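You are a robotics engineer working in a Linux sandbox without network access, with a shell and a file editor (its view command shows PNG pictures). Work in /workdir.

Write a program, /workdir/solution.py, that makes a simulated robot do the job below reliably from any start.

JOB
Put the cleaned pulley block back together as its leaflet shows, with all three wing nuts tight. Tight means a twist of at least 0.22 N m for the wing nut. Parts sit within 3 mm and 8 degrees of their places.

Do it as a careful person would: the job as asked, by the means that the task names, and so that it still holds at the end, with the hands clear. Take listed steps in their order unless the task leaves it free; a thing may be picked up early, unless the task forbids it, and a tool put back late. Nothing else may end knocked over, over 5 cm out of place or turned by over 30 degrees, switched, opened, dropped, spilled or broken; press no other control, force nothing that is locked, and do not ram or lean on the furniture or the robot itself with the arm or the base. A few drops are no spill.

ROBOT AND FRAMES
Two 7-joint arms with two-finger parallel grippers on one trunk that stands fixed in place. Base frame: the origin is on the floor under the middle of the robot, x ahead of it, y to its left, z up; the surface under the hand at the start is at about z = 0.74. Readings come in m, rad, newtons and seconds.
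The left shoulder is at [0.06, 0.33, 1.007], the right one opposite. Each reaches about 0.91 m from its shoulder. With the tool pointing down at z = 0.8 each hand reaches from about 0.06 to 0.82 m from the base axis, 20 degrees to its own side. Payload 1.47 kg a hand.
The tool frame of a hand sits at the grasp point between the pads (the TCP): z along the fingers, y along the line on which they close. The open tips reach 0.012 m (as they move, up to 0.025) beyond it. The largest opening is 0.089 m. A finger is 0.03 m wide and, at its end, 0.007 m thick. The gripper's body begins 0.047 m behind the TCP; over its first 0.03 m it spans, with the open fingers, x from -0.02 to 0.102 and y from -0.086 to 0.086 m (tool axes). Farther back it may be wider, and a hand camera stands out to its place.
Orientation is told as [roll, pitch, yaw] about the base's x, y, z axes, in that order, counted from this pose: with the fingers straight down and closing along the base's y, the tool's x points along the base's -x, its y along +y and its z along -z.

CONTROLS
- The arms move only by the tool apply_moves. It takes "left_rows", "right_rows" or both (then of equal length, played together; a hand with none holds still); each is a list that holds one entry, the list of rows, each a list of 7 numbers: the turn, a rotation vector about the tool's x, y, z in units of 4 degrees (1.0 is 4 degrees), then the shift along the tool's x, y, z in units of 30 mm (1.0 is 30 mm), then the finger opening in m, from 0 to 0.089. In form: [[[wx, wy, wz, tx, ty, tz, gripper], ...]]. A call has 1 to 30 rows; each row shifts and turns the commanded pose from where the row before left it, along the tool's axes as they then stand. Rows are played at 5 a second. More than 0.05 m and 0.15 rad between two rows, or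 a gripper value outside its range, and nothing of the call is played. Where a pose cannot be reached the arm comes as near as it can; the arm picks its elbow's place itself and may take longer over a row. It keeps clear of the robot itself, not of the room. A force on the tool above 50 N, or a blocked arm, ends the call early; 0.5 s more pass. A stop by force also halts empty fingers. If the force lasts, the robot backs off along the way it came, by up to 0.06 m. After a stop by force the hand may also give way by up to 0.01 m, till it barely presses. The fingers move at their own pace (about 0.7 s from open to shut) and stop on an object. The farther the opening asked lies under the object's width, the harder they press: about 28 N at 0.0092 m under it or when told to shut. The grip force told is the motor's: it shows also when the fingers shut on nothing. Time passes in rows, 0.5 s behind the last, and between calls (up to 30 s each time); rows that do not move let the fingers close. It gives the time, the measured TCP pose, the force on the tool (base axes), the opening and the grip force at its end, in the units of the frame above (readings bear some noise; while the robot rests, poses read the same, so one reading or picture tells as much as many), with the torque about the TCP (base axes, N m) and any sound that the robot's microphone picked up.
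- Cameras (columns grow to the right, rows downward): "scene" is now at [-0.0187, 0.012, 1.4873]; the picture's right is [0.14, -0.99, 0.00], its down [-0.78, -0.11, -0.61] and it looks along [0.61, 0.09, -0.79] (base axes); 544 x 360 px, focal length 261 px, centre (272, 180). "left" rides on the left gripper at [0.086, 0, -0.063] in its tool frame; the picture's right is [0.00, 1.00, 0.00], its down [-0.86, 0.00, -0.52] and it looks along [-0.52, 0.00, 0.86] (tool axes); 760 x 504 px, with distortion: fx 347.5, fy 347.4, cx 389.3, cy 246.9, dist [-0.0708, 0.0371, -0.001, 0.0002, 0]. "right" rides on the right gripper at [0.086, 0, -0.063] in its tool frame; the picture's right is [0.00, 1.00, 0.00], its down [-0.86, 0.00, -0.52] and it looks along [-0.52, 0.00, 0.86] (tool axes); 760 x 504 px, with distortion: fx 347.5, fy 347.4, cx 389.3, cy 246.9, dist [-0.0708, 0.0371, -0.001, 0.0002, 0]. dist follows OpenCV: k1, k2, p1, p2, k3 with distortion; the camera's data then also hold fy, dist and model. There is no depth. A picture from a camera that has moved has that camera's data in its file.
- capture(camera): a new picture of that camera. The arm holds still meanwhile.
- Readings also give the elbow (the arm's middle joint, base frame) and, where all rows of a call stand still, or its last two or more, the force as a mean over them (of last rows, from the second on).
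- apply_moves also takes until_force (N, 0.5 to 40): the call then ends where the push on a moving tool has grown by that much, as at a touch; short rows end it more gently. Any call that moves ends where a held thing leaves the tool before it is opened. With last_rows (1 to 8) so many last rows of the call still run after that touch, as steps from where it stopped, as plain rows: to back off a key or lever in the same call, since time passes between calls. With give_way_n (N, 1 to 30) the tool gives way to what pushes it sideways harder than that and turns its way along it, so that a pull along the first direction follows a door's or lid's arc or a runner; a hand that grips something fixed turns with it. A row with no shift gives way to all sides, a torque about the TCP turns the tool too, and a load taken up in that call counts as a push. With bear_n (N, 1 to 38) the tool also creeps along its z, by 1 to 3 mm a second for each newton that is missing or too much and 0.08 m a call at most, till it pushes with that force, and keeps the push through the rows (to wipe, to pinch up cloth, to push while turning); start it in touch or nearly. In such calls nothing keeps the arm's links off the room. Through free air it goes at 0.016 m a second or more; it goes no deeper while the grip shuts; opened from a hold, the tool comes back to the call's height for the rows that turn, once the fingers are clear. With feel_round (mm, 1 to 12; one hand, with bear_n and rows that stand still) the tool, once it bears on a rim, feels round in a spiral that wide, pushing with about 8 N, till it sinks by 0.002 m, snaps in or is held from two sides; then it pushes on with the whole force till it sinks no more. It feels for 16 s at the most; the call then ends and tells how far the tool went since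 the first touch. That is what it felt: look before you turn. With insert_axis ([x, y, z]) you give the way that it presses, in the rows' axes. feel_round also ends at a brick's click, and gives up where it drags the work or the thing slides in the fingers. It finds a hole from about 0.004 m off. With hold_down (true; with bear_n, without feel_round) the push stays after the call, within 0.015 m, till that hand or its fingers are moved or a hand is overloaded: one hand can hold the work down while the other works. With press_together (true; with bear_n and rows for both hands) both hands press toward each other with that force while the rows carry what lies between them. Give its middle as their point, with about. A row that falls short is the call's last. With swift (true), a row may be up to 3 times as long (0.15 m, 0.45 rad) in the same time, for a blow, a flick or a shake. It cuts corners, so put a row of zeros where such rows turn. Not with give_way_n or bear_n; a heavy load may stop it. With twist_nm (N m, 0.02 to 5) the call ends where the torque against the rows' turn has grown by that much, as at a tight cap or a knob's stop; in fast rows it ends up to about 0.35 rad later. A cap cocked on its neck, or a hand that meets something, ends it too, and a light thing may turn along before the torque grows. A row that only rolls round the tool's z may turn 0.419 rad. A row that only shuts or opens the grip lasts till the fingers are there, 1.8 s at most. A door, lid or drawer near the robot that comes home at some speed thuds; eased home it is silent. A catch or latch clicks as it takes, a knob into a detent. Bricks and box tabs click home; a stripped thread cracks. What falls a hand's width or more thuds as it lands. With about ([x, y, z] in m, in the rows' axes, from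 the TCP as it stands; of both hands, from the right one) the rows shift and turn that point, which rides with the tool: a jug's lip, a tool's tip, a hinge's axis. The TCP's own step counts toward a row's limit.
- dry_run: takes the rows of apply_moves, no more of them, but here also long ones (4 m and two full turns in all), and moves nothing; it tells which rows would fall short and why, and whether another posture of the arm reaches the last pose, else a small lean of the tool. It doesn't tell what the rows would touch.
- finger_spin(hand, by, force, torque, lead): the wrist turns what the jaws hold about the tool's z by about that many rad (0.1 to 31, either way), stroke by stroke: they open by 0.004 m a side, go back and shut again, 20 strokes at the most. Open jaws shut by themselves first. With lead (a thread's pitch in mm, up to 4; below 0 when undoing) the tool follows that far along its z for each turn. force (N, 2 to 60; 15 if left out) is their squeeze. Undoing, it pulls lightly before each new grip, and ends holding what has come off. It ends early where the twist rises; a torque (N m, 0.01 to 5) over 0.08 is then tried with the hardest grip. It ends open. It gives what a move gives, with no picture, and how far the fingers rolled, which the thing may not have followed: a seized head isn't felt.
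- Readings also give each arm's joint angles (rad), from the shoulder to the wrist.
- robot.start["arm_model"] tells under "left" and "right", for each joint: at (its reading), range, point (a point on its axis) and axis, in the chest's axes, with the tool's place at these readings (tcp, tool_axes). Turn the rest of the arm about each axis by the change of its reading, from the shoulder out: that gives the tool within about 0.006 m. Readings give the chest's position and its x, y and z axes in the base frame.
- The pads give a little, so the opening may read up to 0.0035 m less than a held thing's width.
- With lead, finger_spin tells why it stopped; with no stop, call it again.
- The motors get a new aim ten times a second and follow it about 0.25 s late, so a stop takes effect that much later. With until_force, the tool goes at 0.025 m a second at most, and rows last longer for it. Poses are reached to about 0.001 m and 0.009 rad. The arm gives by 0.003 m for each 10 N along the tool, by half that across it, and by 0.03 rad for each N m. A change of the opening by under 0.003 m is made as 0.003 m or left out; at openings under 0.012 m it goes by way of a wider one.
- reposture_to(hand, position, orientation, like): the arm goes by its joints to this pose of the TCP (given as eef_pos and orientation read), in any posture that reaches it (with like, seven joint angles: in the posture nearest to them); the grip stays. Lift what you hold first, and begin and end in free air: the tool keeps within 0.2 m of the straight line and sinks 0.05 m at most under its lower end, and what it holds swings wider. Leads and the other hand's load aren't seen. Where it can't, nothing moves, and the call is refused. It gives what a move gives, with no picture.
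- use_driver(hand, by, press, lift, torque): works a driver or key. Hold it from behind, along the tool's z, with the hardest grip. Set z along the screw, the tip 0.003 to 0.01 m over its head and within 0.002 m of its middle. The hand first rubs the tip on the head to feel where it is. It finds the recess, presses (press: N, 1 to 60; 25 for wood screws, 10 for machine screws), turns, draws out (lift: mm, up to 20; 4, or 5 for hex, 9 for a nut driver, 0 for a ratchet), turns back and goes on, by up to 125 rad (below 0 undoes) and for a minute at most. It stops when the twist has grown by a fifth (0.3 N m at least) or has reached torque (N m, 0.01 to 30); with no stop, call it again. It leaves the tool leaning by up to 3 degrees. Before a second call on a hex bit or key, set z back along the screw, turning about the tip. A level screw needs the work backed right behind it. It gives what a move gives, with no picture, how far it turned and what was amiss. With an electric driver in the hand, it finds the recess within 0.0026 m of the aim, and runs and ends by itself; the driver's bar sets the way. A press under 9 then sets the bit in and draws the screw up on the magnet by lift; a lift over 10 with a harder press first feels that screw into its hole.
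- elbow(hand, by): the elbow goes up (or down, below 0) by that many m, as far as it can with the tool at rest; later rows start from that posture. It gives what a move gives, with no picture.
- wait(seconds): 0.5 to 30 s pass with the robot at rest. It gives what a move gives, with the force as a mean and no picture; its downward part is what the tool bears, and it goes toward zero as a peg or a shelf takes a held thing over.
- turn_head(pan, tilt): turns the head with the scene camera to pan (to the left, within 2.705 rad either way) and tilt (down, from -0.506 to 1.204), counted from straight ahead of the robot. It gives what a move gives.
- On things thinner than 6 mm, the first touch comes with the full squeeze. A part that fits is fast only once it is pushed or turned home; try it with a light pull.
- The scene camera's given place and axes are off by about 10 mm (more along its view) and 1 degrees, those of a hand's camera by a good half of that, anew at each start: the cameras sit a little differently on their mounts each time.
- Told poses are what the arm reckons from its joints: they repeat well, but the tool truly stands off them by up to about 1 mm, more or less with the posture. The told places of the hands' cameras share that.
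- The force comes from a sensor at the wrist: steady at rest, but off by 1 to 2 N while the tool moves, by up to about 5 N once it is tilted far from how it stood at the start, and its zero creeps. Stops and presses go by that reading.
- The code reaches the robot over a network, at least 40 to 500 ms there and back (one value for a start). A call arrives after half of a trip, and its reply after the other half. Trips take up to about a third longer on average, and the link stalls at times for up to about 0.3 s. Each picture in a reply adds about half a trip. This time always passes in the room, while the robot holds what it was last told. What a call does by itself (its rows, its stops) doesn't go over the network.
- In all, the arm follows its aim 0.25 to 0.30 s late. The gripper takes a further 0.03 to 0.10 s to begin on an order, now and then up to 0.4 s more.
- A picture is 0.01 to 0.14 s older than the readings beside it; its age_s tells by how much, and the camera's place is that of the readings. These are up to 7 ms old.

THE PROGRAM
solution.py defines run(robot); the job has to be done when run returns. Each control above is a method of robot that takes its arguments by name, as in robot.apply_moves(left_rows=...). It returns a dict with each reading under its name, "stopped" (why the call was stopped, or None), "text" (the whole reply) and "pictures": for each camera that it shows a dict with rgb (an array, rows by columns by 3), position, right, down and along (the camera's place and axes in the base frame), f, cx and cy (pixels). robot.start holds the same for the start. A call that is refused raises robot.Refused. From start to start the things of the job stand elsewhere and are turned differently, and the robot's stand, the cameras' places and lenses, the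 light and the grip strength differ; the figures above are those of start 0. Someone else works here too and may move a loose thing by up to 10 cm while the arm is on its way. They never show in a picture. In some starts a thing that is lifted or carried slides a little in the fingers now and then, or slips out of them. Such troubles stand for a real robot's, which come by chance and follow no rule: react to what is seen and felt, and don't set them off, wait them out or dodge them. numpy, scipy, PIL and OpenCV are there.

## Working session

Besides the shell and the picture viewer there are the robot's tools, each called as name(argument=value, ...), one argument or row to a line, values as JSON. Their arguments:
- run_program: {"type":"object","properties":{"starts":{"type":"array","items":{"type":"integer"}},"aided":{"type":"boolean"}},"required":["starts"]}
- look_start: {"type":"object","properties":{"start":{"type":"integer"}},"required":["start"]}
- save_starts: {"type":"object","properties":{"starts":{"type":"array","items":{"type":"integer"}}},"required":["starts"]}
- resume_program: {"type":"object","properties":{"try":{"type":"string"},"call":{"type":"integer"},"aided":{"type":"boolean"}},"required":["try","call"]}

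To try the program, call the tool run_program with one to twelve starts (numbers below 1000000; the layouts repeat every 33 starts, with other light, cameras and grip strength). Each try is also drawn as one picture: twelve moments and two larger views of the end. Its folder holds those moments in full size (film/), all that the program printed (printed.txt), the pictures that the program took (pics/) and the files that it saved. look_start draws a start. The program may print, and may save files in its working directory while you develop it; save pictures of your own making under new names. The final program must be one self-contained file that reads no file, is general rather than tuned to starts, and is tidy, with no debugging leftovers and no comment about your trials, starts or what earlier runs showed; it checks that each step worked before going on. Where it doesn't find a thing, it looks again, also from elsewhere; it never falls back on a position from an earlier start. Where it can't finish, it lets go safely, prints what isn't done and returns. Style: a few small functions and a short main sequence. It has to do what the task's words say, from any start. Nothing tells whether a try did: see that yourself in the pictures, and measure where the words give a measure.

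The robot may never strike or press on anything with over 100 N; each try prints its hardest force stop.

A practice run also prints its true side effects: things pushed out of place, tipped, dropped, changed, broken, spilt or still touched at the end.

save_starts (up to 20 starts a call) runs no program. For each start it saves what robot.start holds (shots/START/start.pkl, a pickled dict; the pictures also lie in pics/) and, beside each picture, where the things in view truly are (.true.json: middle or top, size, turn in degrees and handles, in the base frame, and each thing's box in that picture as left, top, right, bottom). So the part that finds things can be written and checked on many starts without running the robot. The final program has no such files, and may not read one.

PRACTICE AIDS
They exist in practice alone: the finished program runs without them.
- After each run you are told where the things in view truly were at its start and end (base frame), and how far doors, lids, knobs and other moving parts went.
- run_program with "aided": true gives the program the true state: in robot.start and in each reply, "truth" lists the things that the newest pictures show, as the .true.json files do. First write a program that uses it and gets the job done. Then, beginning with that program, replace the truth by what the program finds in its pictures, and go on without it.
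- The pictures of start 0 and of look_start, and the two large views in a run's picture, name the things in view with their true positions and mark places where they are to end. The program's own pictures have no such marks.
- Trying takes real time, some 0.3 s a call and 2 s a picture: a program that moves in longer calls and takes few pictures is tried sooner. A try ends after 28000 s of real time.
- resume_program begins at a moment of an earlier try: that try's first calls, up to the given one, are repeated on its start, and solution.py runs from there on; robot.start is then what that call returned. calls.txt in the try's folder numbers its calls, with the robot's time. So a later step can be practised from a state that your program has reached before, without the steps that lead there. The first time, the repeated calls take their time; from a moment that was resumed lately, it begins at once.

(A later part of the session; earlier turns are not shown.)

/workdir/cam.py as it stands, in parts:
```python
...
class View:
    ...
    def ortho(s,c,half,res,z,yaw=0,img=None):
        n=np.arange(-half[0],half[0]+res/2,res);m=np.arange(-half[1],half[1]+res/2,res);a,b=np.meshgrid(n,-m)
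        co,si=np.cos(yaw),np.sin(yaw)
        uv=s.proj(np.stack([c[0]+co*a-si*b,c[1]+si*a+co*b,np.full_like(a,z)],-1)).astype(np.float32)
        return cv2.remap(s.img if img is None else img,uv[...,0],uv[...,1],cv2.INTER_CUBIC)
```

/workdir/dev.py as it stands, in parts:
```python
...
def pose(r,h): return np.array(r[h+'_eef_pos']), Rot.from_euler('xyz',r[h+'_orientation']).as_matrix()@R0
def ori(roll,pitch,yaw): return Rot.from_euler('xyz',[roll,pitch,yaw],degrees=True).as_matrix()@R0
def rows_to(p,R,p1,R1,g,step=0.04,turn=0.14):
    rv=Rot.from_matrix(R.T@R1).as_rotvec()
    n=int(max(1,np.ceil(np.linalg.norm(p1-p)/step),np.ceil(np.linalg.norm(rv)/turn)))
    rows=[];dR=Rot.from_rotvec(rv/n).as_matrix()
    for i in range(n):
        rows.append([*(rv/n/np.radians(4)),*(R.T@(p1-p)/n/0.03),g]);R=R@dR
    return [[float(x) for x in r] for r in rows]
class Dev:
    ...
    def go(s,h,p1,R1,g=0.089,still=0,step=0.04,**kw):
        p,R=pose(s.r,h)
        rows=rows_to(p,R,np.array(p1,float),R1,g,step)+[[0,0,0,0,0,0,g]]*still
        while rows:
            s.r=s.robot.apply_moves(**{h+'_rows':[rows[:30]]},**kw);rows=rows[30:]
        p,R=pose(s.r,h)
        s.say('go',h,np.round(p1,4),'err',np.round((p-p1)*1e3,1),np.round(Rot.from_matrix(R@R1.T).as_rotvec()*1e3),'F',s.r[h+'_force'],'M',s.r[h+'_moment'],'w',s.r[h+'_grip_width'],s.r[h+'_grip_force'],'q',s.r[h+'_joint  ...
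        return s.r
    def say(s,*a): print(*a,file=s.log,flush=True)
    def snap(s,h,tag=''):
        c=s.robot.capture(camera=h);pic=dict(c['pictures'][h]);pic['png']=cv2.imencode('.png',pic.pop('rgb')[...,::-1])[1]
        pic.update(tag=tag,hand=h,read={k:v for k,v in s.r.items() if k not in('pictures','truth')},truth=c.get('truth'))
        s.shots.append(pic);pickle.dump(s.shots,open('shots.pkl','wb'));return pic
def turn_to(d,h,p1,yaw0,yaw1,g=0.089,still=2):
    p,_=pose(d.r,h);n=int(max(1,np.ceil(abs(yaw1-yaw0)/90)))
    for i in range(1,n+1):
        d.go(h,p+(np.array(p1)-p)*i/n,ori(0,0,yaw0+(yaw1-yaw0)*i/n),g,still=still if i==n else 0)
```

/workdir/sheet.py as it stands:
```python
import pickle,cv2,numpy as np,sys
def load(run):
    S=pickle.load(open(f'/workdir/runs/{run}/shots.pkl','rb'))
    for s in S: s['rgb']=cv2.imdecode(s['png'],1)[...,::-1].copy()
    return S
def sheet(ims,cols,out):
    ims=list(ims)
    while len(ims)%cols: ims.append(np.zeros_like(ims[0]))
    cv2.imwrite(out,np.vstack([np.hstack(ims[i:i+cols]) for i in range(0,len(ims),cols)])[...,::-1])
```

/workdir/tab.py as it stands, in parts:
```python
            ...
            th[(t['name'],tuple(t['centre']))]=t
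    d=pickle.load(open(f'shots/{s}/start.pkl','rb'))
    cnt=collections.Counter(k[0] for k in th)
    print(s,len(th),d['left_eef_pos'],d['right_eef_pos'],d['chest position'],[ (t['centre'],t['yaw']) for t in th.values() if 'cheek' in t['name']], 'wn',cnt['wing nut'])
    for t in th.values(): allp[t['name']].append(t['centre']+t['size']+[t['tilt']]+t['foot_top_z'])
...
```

View /workdir/v/a.png

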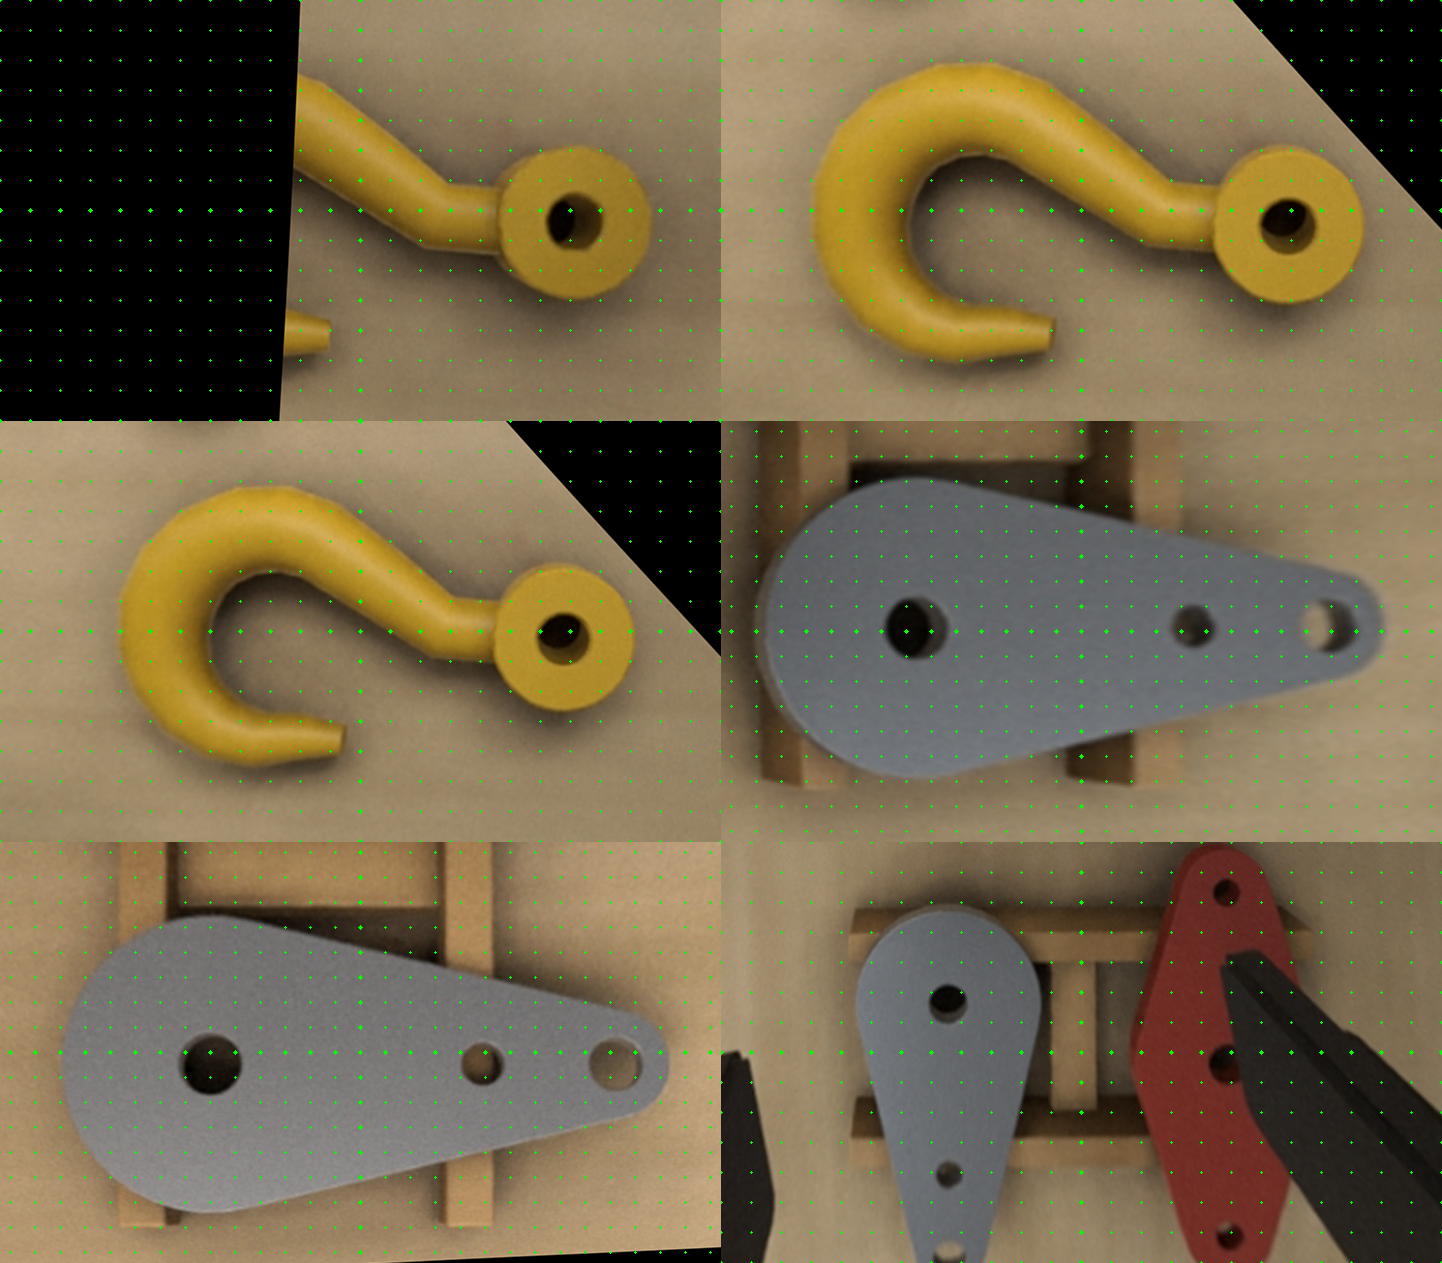

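View /workdir/v/b.png

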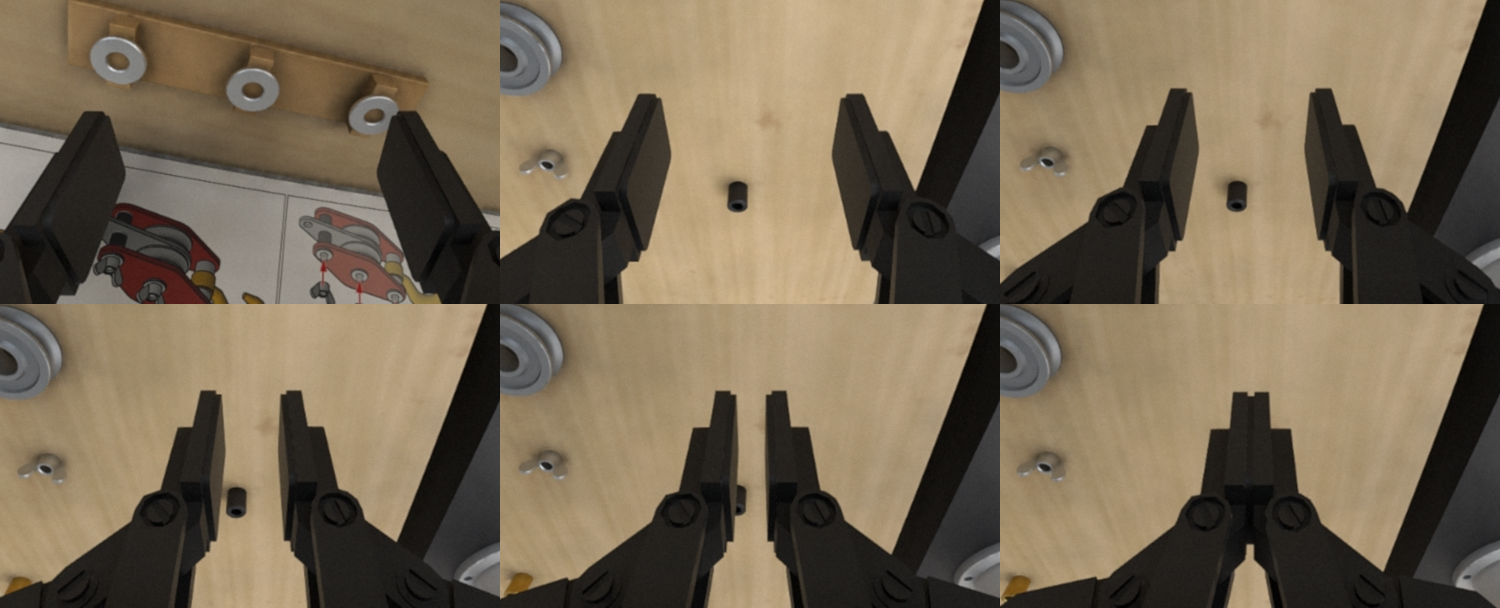

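```bash
cd /workdir; ls; cat > ov.py <<'E'
from sheet import *;from cam import *
import pickle,sys
def top(s):
    d=pickle.load(open(f'shots/{s}/start.pkl','rb'))
    L,R=View(d['pictures']['left']),View(d['pictures']['right'])
    a=L.ortho((0.58,0.08),(0.62,0.38),0.0016,0.745,-np.pi/2);b=R.ortho((0.58,0.08),(0.62,0.38),0.0016,0.745,-np.pi/2)
    ym=(d['left_eef_pos'][1]+d['right_eef_pos'][1])/2;k=int((0.08+0.62-ym)/0.0016)
    im=np.clip(np.hstack([a[:,:k],b[:,k:]]),0,255).astype(np.uint8)
    cv2.putText(im,str(s),(5,460),0,1,(0,255,0),2)
    for sy in (0.33,-0.33): cv2.circle(im,(int((0.7-sy)/0.0016),int((0.96-0.06)/0.0016)),int(0.715/0.0016),(0,255,0),1)
    return im
sheet([top(int(s)) for s in sys.argv[1:]],2,'v/a.png')
E
python3 ov.py 31 29 22 15 25 4
```

```text
__pycache__
cal0.py
cam.py
dev.py
m0.npy
meas.py
meas2.py
pics
rect.py
runs
sheet.py
shots
solution.py
start0
tab.py
tab2.py
v
```

View /workdir/v/a.png

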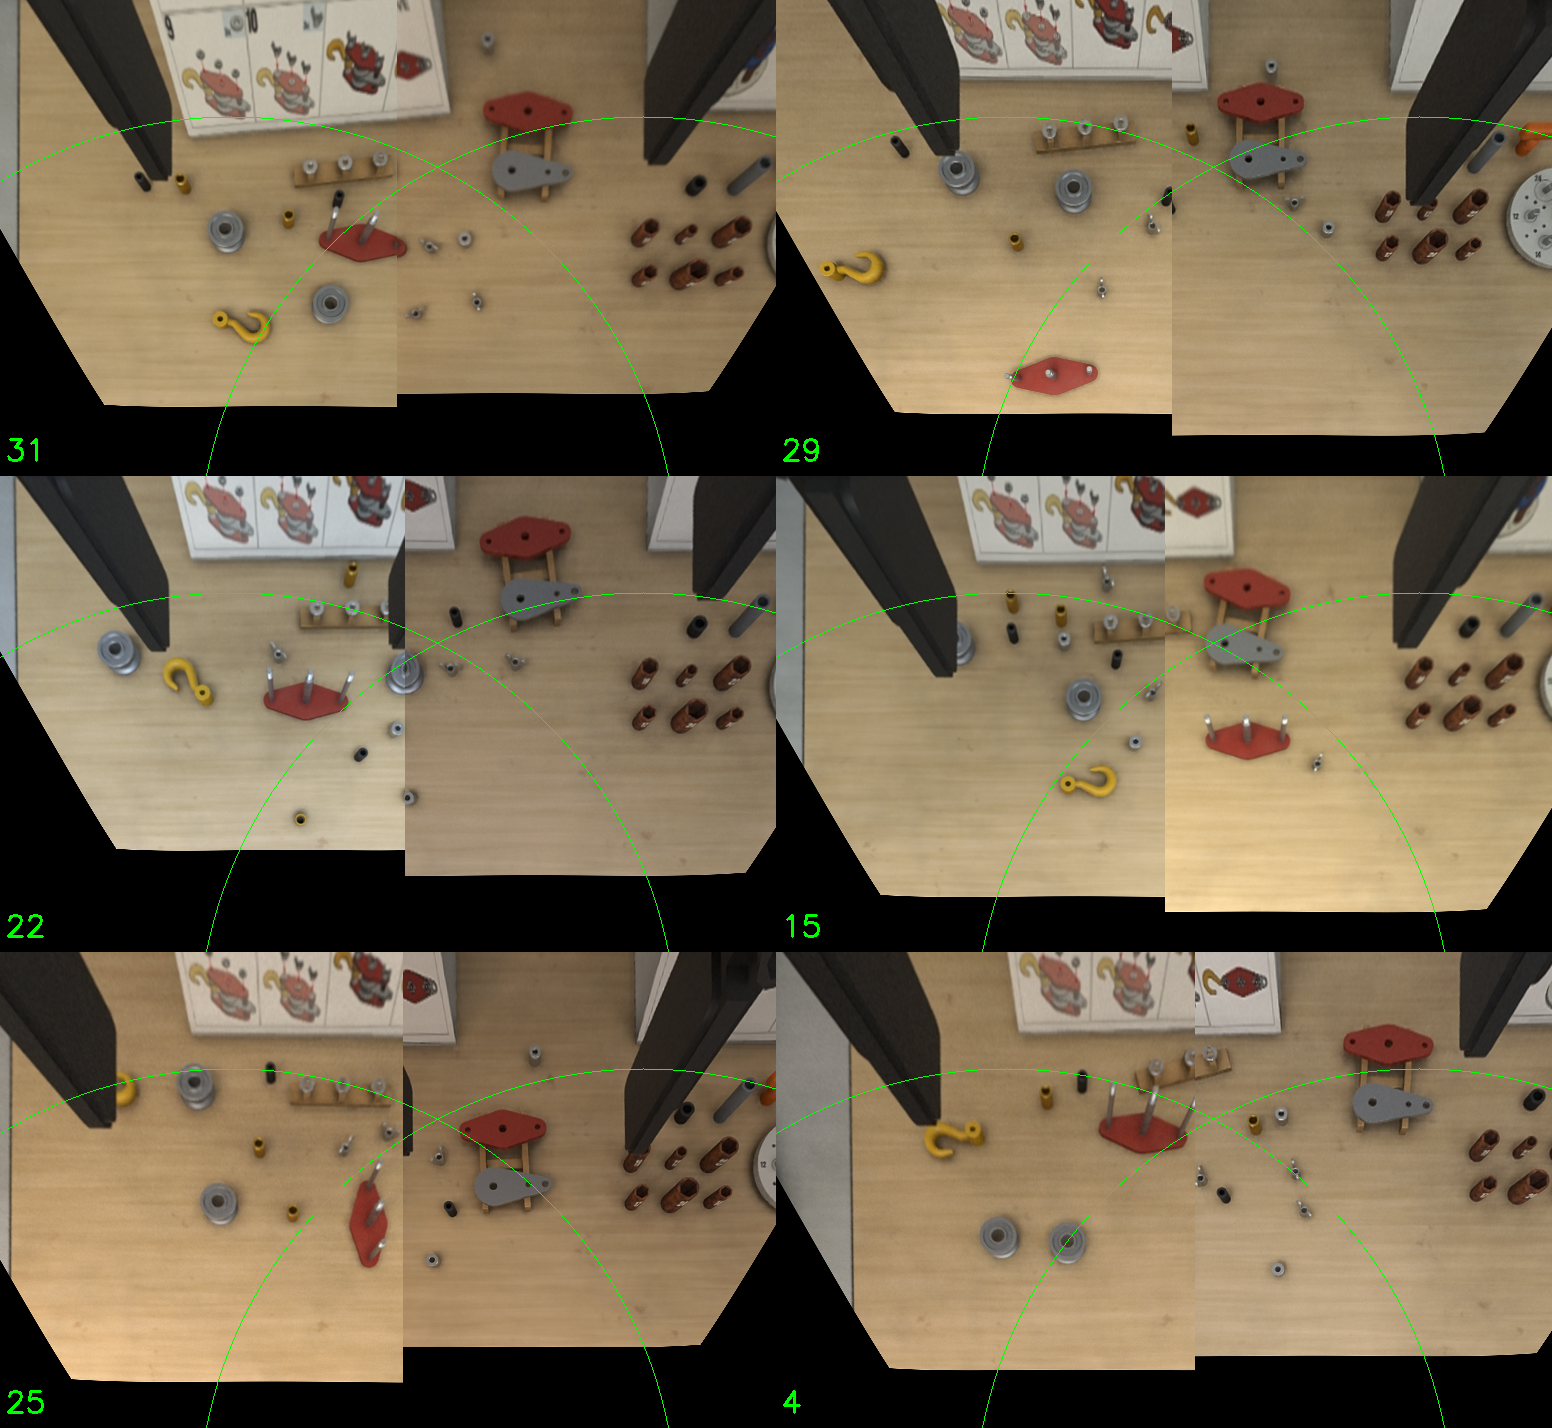

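```bash
cd /workdir; cat > solution.py <<'E'
import sys; sys.path.insert(0,'/workdir')
from dev import *
def run(robot):
    d=Dev(robot)
    d.go('right',[0.35,-0.40,1.0],ori(0,0,-30))
    p=np.array([0.33,0.05,0.85])
    turn_to(d,'left',p,0,90)
    def st(tag,row,n=1,**kw):
        d.r=robot.apply_moves(left_rows=[[list(row)+[0.089]]*n],**kw);d.say(tag,np.round((np.array(d.r['left_eef_pos'])-p)*1e3,1),d.r['left_orientation'],d.r['left_joint angles'],d.r['time_s'])
    st('0',[0]*6)
    for i in range(10): st('x.2',[0,0,0,0.2/30,0,0])
    for i in range(8): st('-x.2',[0,0,0,-0.2/30,0,0])
    for i in range(8): st('z1',[0,0,0,0,0,1/30])
    for i in range(4): st('z5',[0,0,0,0,0,1/30],5)
    for i in range(4): st('z5f',[0,0,0,0,0,1/30],5,until_force=10)
    for i in range(4): st('0',[0]*6,5)
    p=np.array([0.33,0.05,0.85]);d.go('left',p,ori(0,0,90))
    dr=robot.dry_run(left_rows=[[[0,0,0,0,0.2/0.03,0,0.089],[0,0,0,0,0.2/0.03,0,0.089],[0,0,0,0,0.1/0.03,0,0.089]]]);d.say({k:v for k,v in dr.items() if k!='truth'})
    dr=robot.dry_run(left_rows=[[[0,0,0,0,-0.2/0.03,0,0.089],[0,0,0,0,-0.2/0.03,0,0.089],[0,0,0,0,-0.1/0.03,0,0.089]]]);d.say({k:v for k,v in dr.items() if k!='truth'})
E
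```

```text
(no output)
```

run_program(
  starts=[0],
)

```text
start 0: the program ran to its end; ended at 59 s after 44 calls; force stops 0; side effects: none; picture: runs/007_start0/film.png
truly, at the start (base frame, m): red pinned cheek plate middle [0.574, -0.028, 0.77], turned -172.0 degrees; grooved sheave middle [0.493, 0.456, 0.748], turned -153.0 degrees; brass bush middle [0.572, 0.35, 0.749], turned -41.0 degrees; tall black spacer middle [0.343, 0.203, 0.749], turned -127.0 degrees; short silver collar middle [0.891, -0.135, 0.746], turned 176.0 degrees; grooved sheave middle [0.474, 0.067, 0.748], turned 86.0 degrees; brass bush middle [0.584, 0.25, 0.749], turned -171.0 degrees; tall black spacer middle [0.551, 0.115, 0.749], turned -68.0 degrees; short silver collar middle [0.408, -0.012, 0.746], turned -39.0 degrees; yellow hook middle [0.604, 0.15, 0.748], turned 93.0 degrees; grey middle plate middle [0.576, -0.183, 0.756], turned -93.0 degrees; red cover plate middle [0.667, -0.174, 0.756], turned -93.0 degrees; wide washer middle [0.696, 0.172, 0.756], turned -85.0 degrees; wide washer middle [0.7, 0.118, 0.756], turned -85.0 degrees; wide washer middle [0.705, 0.063, 0.756], turned -85.0 degrees; wing nut middle [0.484, 0.167, 0.749], turned 167.0 degrees
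truly, at the end (base frame, m): red pinned cheek plate middle [0.574, -0.028, 0.77], turned -172.0 degrees; grooved sheave middle [0.493, 0.456, 0.748], turned -153.0 degrees; brass bush middle [0.572, 0.35, 0.749], turned -41.0 degrees; tall black spacer middle [0.343, 0.203, 0.749], turned -127.0 degrees; short silver collar middle [0.891, -0.135, 0.746], turned 176.0 degrees; grooved sheave middle [0.474, 0.067, 0.748], turned 86.0 degrees; brass bush middle [0.584, 0.25, 0.749], turned -171.0 degrees; tall black spacer middle [0.551, 0.115, 0.749], turned -68.0 degrees; short silver collar middle [0.408, -0.012, 0.746], turned -39.0 degrees; yellow hook middle [0.604, 0.15, 0.748], turned 93.0 degrees; grey middle plate middle [0.576, -0.183, 0.756], turned -93.0 degrees; red cover plate middle [0.667, -0.174, 0.756], turned -93.0 degrees; wide washer middle [0.696, 0.172, 0.756], turned -85.0 degrees; wide washer middle [0.7, 0.118, 0.756], turned -85.0 degrees; wide washer middle [0.705, 0.063, 0.756], turned -85.0 degrees; wing nut middle [0.484, 0.167, 0.749], turned 167.0 degrees
```

```bash
cd /workdir; cut -c1-900 $(ls -d runs/*/ | tail -1)log.txt
```

```text
go right [ 0.35 -0.4   1.  ] err [-0.3 -0.5 -0.6] [ 2. -4. -1.] F [0.2, -0.1, -0.2] M [0.0, 0.04, -0.01] w 0.0888 0.0 q [0.873, -0.988, -0.782, 2.45, -0.628, 1.52, -2.21] None 2.4
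go left [0.33 0.05 0.85] err [-0.4  0.8 -0.2] [4. 1. 2.] F [0.4, 0.3, 0.5] M [-0.05, 0.06, 0.01] w 0.0888 0.0 q [0.911, -0.08, -0.108, 2.501, -0.016, 0.724, -0.754] None 6.0
0 [-0.4  0.8  0. ] [0.001, -0.004, 1.571] [0.911, -0.08, -0.108, 2.501, -0.016, 0.724, -0.756] 7.1
x.2 [-0.3 -0.6  0.2] [0.001, -0.004, 1.571] [0.911, -0.079, -0.106, 2.498, -0.014, 0.724, -0.754] 8.1
x.2 [-0.4 -0.4  0.1] [0.001, -0.004, 1.571] [0.911, -0.079, -0.106, 2.498, -0.016, 0.724, -0.754] 9.2
x.2 [-0.3 -0.4  0.1] [0.001, -0.004, 1.571] [0.911, -0.079, -0.106, 2.498, -0.016, 0.724, -0.754] 10.2
x.2 [-0.3 -0.4  0.1] [0.001, -0.004, 1.571] [0.911, -0.079, -0.106, 2.498, -0.016, 0.724, -0.754] 11.3
x.2 [-0.3 -0.4  0.1] [0.001, -0.004, 1.571] [0.911, -0.079, -0.106, 2.498, -0.016, 0.724, -0.754] 12.4
x.2 [ 0.1 -1.5  0. ] [0.001, -0.004, 1.571] [0.913, -0.075, -0.106, 2.494, -0.014, 0.724, -0.752] 13.4
x.2 [ 0.1 -1.3 -0.1] [0.001, -0.004, 1.571] [0.913, -0.075, -0.106, 2.496, -0.014, 0.724, -0.752] 14.5
x.2 [ 0.1 -1.3 -0.1] [0.001, -0.004, 1.571] [0.913, -0.075, -0.106, 2.496, -0.014, 0.724, -0.752] 15.5
x.2 [ 0.1 -1.3 -0.1] [0.001, -0.004, 1.571] [0.913, -0.075, -0.106, 2.496, -0.014, 0.724, -0.752] 16.6
x.2 [ 0.1 -1.3 -0.1] [0.001, -0.004, 1.571] [0.913, -0.075, -0.106, 2.496, -0.014, 0.724, -0.752] 17.7
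-x.2 [ 0.1 -1.3 -0.1] [0.001, -0.004, 1.571] [0.913, -0.075, -0.106, 2.496, -0.014, 0.724, -0.752] 18.8
-x.2 [ 0.1 -1.3 -0.1] [0.001, -0.004, 1.571] [0.913, -0.075, -0.106, 2.496, -0.014, 0.724, -0.752] 19.8
-x.2 [ 0.1 -1.3 -0.1] [0.001, -0.004, 1.571] [0.913, -0.075, -0.106, 2.496, -0.014, 0.724, -0.752] 20.9
-x.2 [ 0.1 -1.3 -0.1] [0.001, -0.004, 1.571] [0.913, -0.075, -0.106, 2.496, -0.014, 0.724, -0.752] 21.9
-x.2 [ 0.1 -1.3 -0.1] [0.001, -0.004, 1.571] [0.913, -0.075, -0.106, 2.496, -0.014, 0.724, -0.752] 23.0
-x.2 [-0.1 -0.1 -0.1] [0.001, -0.004, 1.571] [0.911, -0.079, -0.106, 2.498, -0.016, 0.724, -0.754] 24.0
-x.2 [-0.1 -0.2  0. ] [0.001, -0.004, 1.571] [0.911, -0.079, -0.106, 2.498, -0.016, 0.724, -0.754] 25.1
-x.2 [-0.1 -0.2  0. ] [0.001, -0.004, 1.571] [0.911, -0.079, -0.106, 2.498, -0.014, 0.724, -0.754] 26.2
z1 [-0.2 -0.4 -0.9] [0.001, -0.004, 1.571] [0.911, -0.075, -0.106, 2.499, -0.014, 0.721, -0.754] 27.2
z1 [-0.2 -0.3 -2.2] [0.001, -0.004, 1.571] [0.911, -0.073, -0.106, 2.499, -0.014, 0.717, -0.754] 28.3
z1 [-0.2 -0.2 -3.2] [0.001, -0.004, 1.571] [0.911, -0.07, -0.106, 2.501, -0.014, 0.714, -0.756] 29.3
z1 [-0.4 -0.4 -4.2] [0.001, -0.004, 1.571] [0.911, -0.068, -0.106, 2.503, -0.014, 0.712, -0.756] 30.4
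z1 [-0.4 -0.1 -5.2] [0.001, -0.004, 1.571] [0.911, -0.066, -0.106, 2.503, -0.014, 0.709, -0.756] 31.4
z1 [-0.3 -0.2 -6.3] [0.001, -0.004, 1.571] [0.911, -0.065, -0.106, 2.505, -0.012, 0.705, -0.756] 32.5
z1 [-0.3 -0.1 -7.3] [0.001, -0.004, 1.571] [0.911, -0.061, -0.106, 2.506, -0.012, 0.702, -0.756] 33.5
z1 [-0.1 -0.2 -8.3] [0.001, -0.004, 1.571] [0.911, -0.059, -0.106, 2.506, -0.012, 0.696, -0.756] 34.6
z5 [  0.   -0.4 -12.7] [0.001, -0.004, 1.571] [0.909, -0.047, -0.105, 2.51, -0.01, 0.682, -0.757] 36.5
z5 [ -0.1  -0.3 -18.5] [0.001, -0.004, 1.571] [0.909, -0.033, -0.105, 2.513, -0.009, 0.665, -0.759] 38.3
z5 [  0.4   0.3 -22.7] [0.001, -0.004, 1.571] [0.908, -0.023, -0.105, 2.519, -0.007, 0.649, -0.763] 40.4
z5 [  0.4   0.  -28.3] [0.001, -0.004, 1.571] [0.908, -0.007, -0.105, 2.522, -0.003, 0.632, -0.764] 42.2
z5f [  0.4   0.  -32.8] [0.001, -0.004, 1.571] [0.906, 0.005, -0.103, 2.524, -0.002, 0.618, -0.766] 44.1
z5f [  0.3  -0.4 -38.5] [0.001, -0.004, 1.571] [0.906, 0.021, -0.101, 2.527, 0.0, 0.599, -0.766] 46.0
z5f [  0.1   0.2 -43.1] [0.001, -0.004, 1.571] [0.906, 0.031, -0.101, 2.531, 0.003, 0.583, -0.768] 47.8
z5f [  0.3  -0.1 -47.8] [0.001, -0.004, 1.571] [0.904, 0.045, -0.099, 2.532, 0.005, 0.567, -0.771] 49.7
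0 [  0.3  -0.1 -47.7] [0.001, -0.004, 1.571] [0.904, 0.045, -0.099, 2.532, 0.005, 0.567, -0.771] 51.5
0 [  0.3  -0.1 -47.7] [0.001, -0.004, 1.571] [0.904, 0.045, -0.099, 2.532, 0.005, 0.567, -0.771] 53.4
0 [  0.3  -0.1 -47.7] [0.001, -0.004, 1.571] [0.904, 0.045, -0.099, 2.532, 0.005, 0.567, -0.771] 55.2
0 [  0.3  -0.1 -47.7] [0.001, -0.004, 1.571] [0.904, 0.045, -0.099, 2.532, 0.005, 0.567, -0.771] 57.1
go left [0.33 0.05 0.85] err [-1.   1.  -0.5] [ 0. -2.  0.] F [0.4, -0.4, -0.1] M [0.06, 0.06, 0.0] w 0.0888 0.1 q [0.897, -0.084, -0.093, 2.508, -0.014, 0.716, -0.756] None 58.3
{'stopped': None, 'text': "left hand would fall short: row 2, 3 (row 2: the arm would meet the robot's body; short by 0.03 m and 0.0 rad; another posture of the arm reaches the last pose)", 'left hand would fall short': "row 2, 3 (row 2: the arm would meet the robot's body; short by 0.03 m and 0.0 rad; another posture of the arm reaches the last pose)", 'pictures': {}}
{'stopped': None, 'text': 'left hand would fall short: row 2, 3 (row 2: the arm is stretched; short by 0.007 m and 0.0 rad; no clear posture reaches the last pose from here)', 'left hand would fall short': 'row 2, 3 (row 2: the arm is stretched; short by 0.007 m and 0.0 rad; no clear posture reaches the last pose from here)', 'pictures': {}}
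```

```bash
cd /workdir; cat > solution.py <<'E'
import sys; sys.path.insert(0,'/workdir')
from dev import *
def run(robot):
    d=Dev(robot)
    d.go('right',[0.35,-0.40,1.0],ori(0,0,-30))
    cp,cR=pose(d.r,'left');rng=np.random.default_rng(0)
    def mv(wps,still=0,**kw):
        nonlocal cp,cR
        rows=[]
        for p,R in wps: rows+=rows_to(cp,cR,p,R,0.089);cp,cR=p,R
        d.r=robot.apply_moves(left_rows=[rows+[[0]*6+[0.089]]*still],**kw)
        p,R=pose(d.r,'left');return np.r_[(p-cp)*1e3,Rot.from_matrix(R@cR.T).as_rotvec()*1e3]
    np.set_printoptions(precision=1,suppress=True,linewidth=200)
    for i in range(8):
        p=np.array([0.33,0.05,0.86])+rng.uniform(-.04,.04,3);R=ori(0,0,90+rng.uniform(-30,30))
        a=mv([(p,R)],2)
        b=mv([(p+[0,0,0.004],R),(p,R)],1)
        Rw=R@Rot.from_rotvec([0,0,0.04]).as_matrix()
        c=mv([(p+[0,0,0.004],Rw),(p,R)],1)
        Rw=R@Rot.from_rotvec([0,0,0.1]).as_matrix()
        e=mv([(p+[0,0,0.01],Rw),(p,R)],1)
        d.say(a,b,c,e)
E
```

```text
(no output)
```

run_program(
  starts=[0],
)

```text
start 0: the program ran to its end; ended at 55 s after 33 calls; force stops 0; side effects: none; picture: runs/008_start0/film.png
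truly, at the start (base frame, m): red pinned cheek plate middle [0.574, -0.028, 0.77], turned -172.0 degrees; grooved sheave middle [0.493, 0.456, 0.748], turned -153.0 degrees; brass bush middle [0.572, 0.35, 0.749], turned -41.0 degrees; tall black spacer middle [0.343, 0.203, 0.749], turned -127.0 degrees; short silver collar middle [0.891, -0.135, 0.746], turned 176.0 degrees; grooved sheave middle [0.474, 0.067, 0.748], turned 86.0 degrees; brass bush middle [0.584, 0.25, 0.749], turned -171.0 degrees; tall black spacer middle [0.551, 0.115, 0.749], turned -68.0 degrees; short silver collar middle [0.408, -0.012, 0.746], turned -39.0 degrees; yellow hook middle [0.604, 0.15, 0.748], turned 93.0 degrees; grey middle plate middle [0.576, -0.183, 0.756], turned -93.0 degrees; red cover plate middle [0.667, -0.174, 0.756], turned -93.0 degrees; wide washer middle [0.696, 0.172, 0.756], turned -85.0 degrees; wide washer middle [0.7, 0.118, 0.756], turned -85.0 degrees; wide washer middle [0.705, 0.063, 0.756], turned -85.0 degrees; wing nut middle [0.484, 0.167, 0.749], turned 167.0 degrees
truly, at the end (base frame, m): red pinned cheek plate middle [0.574, -0.028, 0.77], turned -172.0 degrees; grooved sheave middle [0.493, 0.456, 0.748], turned -153.0 degrees; brass bush middle [0.572, 0.35, 0.749], turned -41.0 degrees; tall black spacer middle [0.343, 0.203, 0.749], turned -127.0 degrees; short silver collar middle [0.891, -0.135, 0.746], turned 176.0 degrees; grooved sheave middle [0.474, 0.067, 0.748], turned 86.0 degrees; brass bush middle [0.584, 0.25, 0.749], turned -171.0 degrees; tall black spacer middle [0.551, 0.115, 0.749], turned -68.0 degrees; short silver collar middle [0.408, -0.012, 0.746], turned -39.0 degrees; yellow hook middle [0.604, 0.15,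 0.748], turned 93.0 degrees; grey middle plate middle [0.576, -0.183, 0.756], turned -93.0 degrees; red cover plate middle [0.667, -0.174, 0.756], turned -93.0 degrees; wide washer middle [0.696, 0.172, 0.756], turned -85.0 degrees; wide washer middle [0.7, 0.118, 0.756], turned -85.0 degrees; wide washer middle [0.705, 0.063, 0.756], turned -85.0 degrees; wing nut middle [0.484, 0.167, 0.749], turned 167.0 degrees
```

```bash
cd /workdir; cut -c1-900 $(ls -d runs/*/ | tail -1)log.txt
```

```text
go right [ 0.35 -0.4   1.  ] err [-0.7  0.  -0.4] [ 6. -3.  4.] F [0.1, 0.0, 0.0] M [0.0, 0.02, 0.0] w 0.0888 0.0 q [0.864, -0.983, -0.778, 2.452, -0.621, 1.517, -2.222] None 2.3
[-0.3 -0.3  0.4 -1.7  1.   0.5] [ 0.5 -0.2  0.8 -1.7  1.   0.5] [ 0.2 -0.4  0.8 -3.6 -0.3  0.5] [ 0.1 -0.1 -0.1 -1.7  1.  -3.5]
[ 0.8 -0.6  0.3  3.1 -4.4 -1.1] [ 0.8 -0.6  0.7  3.1 -4.4 -1.1] [-0.1 -0.   0.6 -1.9 -0.5 -3.1] [ 0.2 -0.1  0.2 -1.9 -0.5 -0.1]
[ 0.5 -0.2  0.2 -3.9 -4.7 -3.1] [ 0.3 -0.   0.8 -4.2 -3.3 -1.1] [ 0.6 -0.5  0.2  2.1 -2.4  1.9] [ 0.8 -0.6  0.3 -0.2  3.6  0.9]
[ 0.1 -0.6  0.   2.8 -1.   0.9] [ 0.3 -0.6  0.2  2.8 -1.   0.9] [ 0.2 -0.1 -0.1 -0.7 -1.9 -1.1] [-0.1 -0.1  0.1 -2.9 -2.2  2.9]
[ 0.1 -0.3  0.  -0.2 -2.   2.2] [ 0.1 -0.5  0.2 -0.2 -2.   2.2] [ 0.2 -0.6  0.3 -0.2 -2.  -4.8] [ 0.3  0.2  0.5 -2.2 -2.8 -2.8]
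[ 0.3  0.2  0.1 -4.  -0.6 -0.9] [ 0.3 -0.   0.4 -4.  -0.6 -0.9] [ 0.6 -0.   0.7 -4.  -0.6  1.1] [ 0.3 -0.7  0.7  0.   0.   1.1]
[ 0.8 -0.3  0.6 -2.6 -1.4 -1.3] [ 0.5 -0.2  0.3 -2.6 -1.4 -3.3] [ 0.5 -0.2  0.6 -2.6 -1.4 -3.3] [ 0.3 -0.8  0.1 -1.8 -1.   0.7]
[ 0.2 -0.4  0.4  0.2  2.  -0.5] [ 0.2 -0.5  1.   0.2  2.  -0.5] [ 0.3 -0.4  0.5 -2.   0.2 -4.5] [ 0.2 -0.4  0.1 -2.2 -1.7 -4.5]
```

```bash
cd /workdir; cat > t1.py <<'E'
from sheet import *;from cam import *;from dev import pose
np.set_printoptions(precision=2,suppress=True,linewidth=200)
S=load('006_start0');M=[]
for s in S:
    v=View(s);p,R=pose(s['read'],'left');M.append((R.T@(v.C0-p),R.T@v.R0))
Rm=Rot.from_matrix([m[1] for m in M]).mean().as_matrix();print(Rm.round(4).tolist(),np.mean([m[0] for m in M],0)*1e3)
for s,m in list(zip(S,M))[::2]: print(m[0]*1e3,Rot.from_matrix(m[1]@Rm.T).as_rotvec()*1e3,s['age_s'])
for st in range(0,33,4):
    d=pickle.load(open(f'shots/{st}/start.pkl','rb'))
    for h in('left','right'):
        v=View(d['pictures'][h]);p,R=pose(d,h);print(st,h,R.T@(v.C0-p)*1e3,Rot.from_matrix(R.T@v.R0@Rm.T).as_rotvec()*1e3,v.f,v.c,v.k,v.img.shape)
E
python3 t1.py
```

```text
[[0.0007, -0.8558, -0.5172], [1.0, 0.0004, 0.0007], [-0.0004, -0.5172, 0.8558]] [ 85.85  -0.28 -63.12]
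[ 86.     0.57 -63.  ] [ 1.27 -0.22  0.62] 0.036
[ 86.02  -0.39 -63.21] [ 0.86 -0.42 -0.24] 0.026
[ 86.89   0.09 -63.13] [-0.37 -1.18  0.2 ] 0.045
[ 86.51   0.3  -62.94] [ 0.58 -0.43  0.17] 0.049
[ 85.96  -0.49 -63.2 ] [-0.69 -0.01  0.36] 0.033
[ 85.7   -0.66 -62.97] [-0.52  0.15 -0.64] 0.02
[ 85.67  -0.37 -62.97] [-0.69  0.17 -0.69] 0.022
[ 85.5   -0.61 -63.  ] [-0.02  0.28  0.91] 0.047
[ 85.3   -0.38 -63.  ] [ 0.01  0.05 -1.14] 0.049
[ 85.5   -0.62 -63.  ] [-0.   -0.22 -0.67] 0.051
[ 85.63  -0.3  -63.33] [-1.01  0.83 -0.11] 0.025
[ 85.59  -0.4  -62.93] [-0.23 -0.32  0.26] 0.031
[ 85.52   0.63 -63.07] [0.96 0.74 0.66] 0.032
[ 85.65  -0.6  -63.24] [-0.12  0.92  0.57] 0.029
[ 85.67  -0.64 -63.37] [ 0.45  0.22 -0.75] 0.02
0 left [ 85.5    0.57 -63.2 ] [0.98 0.14 0.7 ] [347.5 347.4] [389.3 246.9] [-0.07  0.04 -0.    0.    0.  ] (504, 760, 3)
0 right [ 85.8    0.37 -63.  ] [-0.64  0.28 -0.31] [347.5 347.4] [389.3 246.9] [-0.07  0.04 -0.    0.    0.  ] (504, 760, 3)
4 left [ 85.57  -0.59 -63.17] [ 0.51  1.25 -0.67] [347.5 347.4] [389.3 246.9] [-0.07  0.04 -0.    0.    0.  ] (504, 760, 3)
4 right [ 85.77  -0.5  -62.87] [0.23 1.2  0.28] [347.5 347.4] [389.3 246.9] [-0.07  0.04 -0.    0.    0.  ] (504, 760, 3)
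8 left [ 86.9  -0.6 -63.1] [ 1.88  1.22 -0.24] [347.5 347.4] [389.3 246.9] [-0.07  0.04 -0.    0.    0.  ] (504, 760, 3)
8 right [ 86.53  -0.67 -62.93] [ 2.07  0.7  -0.91] [347.5 347.4] [389.3 246.9] [-0.07  0.04 -0.    0.    0.  ] (504, 760, 3)
12 left [ 85.4  -0.  -63.2] [ 0.95 -0.72 -0.52] [347.5 347.4] [389.3 246.9] [-0.07  0.04 -0.    0.    0.  ] (504, 760, 3)
12 right [ 85.5    0.57 -63.2 ] [ 0.69 -0.08 -0.4 ] [347.5 347.4] [389.3 246.9] [-0.07  0.04 -0.    0.    0.  ] (504, 760, 3)
16 left [ 85.4    0.17 -63.  ] [-0.1  -1.69  2.88] [347.5 347.4] [389.3 246.9] [-0.07  0.04 -0.    0.    0.  ] (504, 760, 3)
16 right [ 85.8   0.4 -63.3] [-1.   -1.38  1.98] [347.5 347.4] [389.3 246.9] [-0.07  0.04 -0.    0.    0.  ] (504, 760, 3)
20 left [ 86.7    0.15 -63.2 ] [-0.47  0.23 -0.02] [347.5 347.4] [389.3 246.9] [-0.07  0.04 -0.    0.    0.  ] (504, 760, 3)
20 right [ 86.7   -0.03 -63.2 ] [-0.26 -0.08  1.69] [347.5 347.4] [389.3 246.9] [-0.07  0.04 -0.    0.    0.  ] (504, 760, 3)
24 left [ 86.5    0.77 -63.2 ] [ 0.89 -0.44  2.24] [347.5 347.4] [389.3 246.9] [-0.07  0.04 -0.    0.    0.  ] (504, 760, 3)
24 right [ 86.47   0.36 -63.27] [0.72 0.44 1.69] [347.5 347.4] [389.3 246.9] [-0.07  0.04 -0.    0.    0.  ] (504, 760, 3)
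28 left [ 85.8   0.  -63.3] [ 0.24 -0.66  1.58] [347.5 347.4] [389.3 246.9] [-0.07  0.04 -0.    0.    0.  ] (504, 760, 3)
28 right [ 85.4    0.33 -63.1 ] [ 0.58 -0.31  1.7 ] [347.5 347.4] [389.3 246.9] [-0.07  0.04 -0.    0.    0.  ] (504, 760, 3)
32 left [ 86.5   -0.53 -63.2 ] [-0.59 -0.72  1.56] [347.5 347.4] [389.3 246.9] [-0.07  0.04 -0.    0.    0.  ] (504, 760, 3)
32 right [ 86.4  -0.5 -63. ] [-0.76 -1.38  0.09] [347.5 347.4] [389.3 246.9] [-0.07  0.04 -0.    0.    0.  ] (504, 760, 3)
```

```bash
cd /workdir; cat > t2.py <<'E'
from sheet import *;from cam import *
out=[]
for s in range(33):
    d=pickle.load(open(f'shots/{s}/start.pkl','rb'));v=View(d['pictures']['scene'])
    im=v.ortho((0.25,0.0),(0.25,0.01),0.002,0.74).mean(0);w=(im[:,0]-im[:,2])>0.5*(im[-30:,0]-im[-30:,2]).mean()
    k=np.where(~w[:150])[0].max() if (~w[:150]).any() else 0
    out.append(round(k*0.002,3))
print(out)
def feats(rgb):
    img=cv2.GaussianBlur(rgb.astype(np.float32),(0,0),0.7)+1
    small=cv2.resize(img,None,fx=1/8,fy=1/8,interpolation=cv2.INTER_AREA)
    ch=np.log(small[...,[0,2]]/small[...,[1]]);lum=small.mean(2)
    up=slice(0,35);c0=np.median(ch[up].reshape(-1,2),0);l0=np.median(lum[up])
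    w=((np.linalg.norm(ch-c0,axis=2)<0.08)&(lum>0.55*l0)).astype(np.float32)[...,None]
    num=cv2.GaussianBlur(small*w,(0,0),5)+1e-3*np.median(small[up].reshape(-1,3),0);den=cv2.GaussianBlur(w,(0,0),5)[...,None]+1e-3
    n=img/cv2.resize(num/den,img.shape[1::-1])
    return n
ims=[]
for s,h in ((22,'right'),(15,'left'),(31,'left')):
    d=pickle.load(open(f'shots/{s}/start.pkl','rb'));n=feats(d['pictures'][h]['rgb'])
    g=lambda a:np.repeat(np.clip(a*255,0,255).astype(np.uint8)[...,None],3,2)
    L=n.mean(2)
    ims+=[np.clip(n*128,0,255).astype(np.uint8)[120:420],np.clip(np.dstack([(n[...,0]-n[...,1])*2,(n[...,1]-n[...,2])*3,(n[...,2]-n[...,0])*3])*255,0,255).astype(np.uint8)[120:420]]
sheet(ims,2,'v/a.png')
E
python3 t2.py
```

```text
[np.float64(0.18), np.float64(0.188), np.float64(0.248), np.float64(0.188), np.float64(0.236), np.float64(0.184), np.float64(0.176), np.float64(0.176), np.float64(0.18), np.float64(0.212), np.float64(0.194), np.float64(0.232), np.float64(0.2), np.float64(0.214), np.float64(0.2), np.float64(0.218), np.float64(0.174), np.float64(0.21), np.float64(0.178), np.float64(0.196), np.float64(0.168), np.float64(0.252), np.float64(0.234), np.float64(0.194), np.float64(0.19), np.float64(0.206), np.float64(0.188), np.float64(0.19), np.float64(0.204), np.float64(0.232), np.float64(0.176), np.float64(0.2), np.float64(0.182)]
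```

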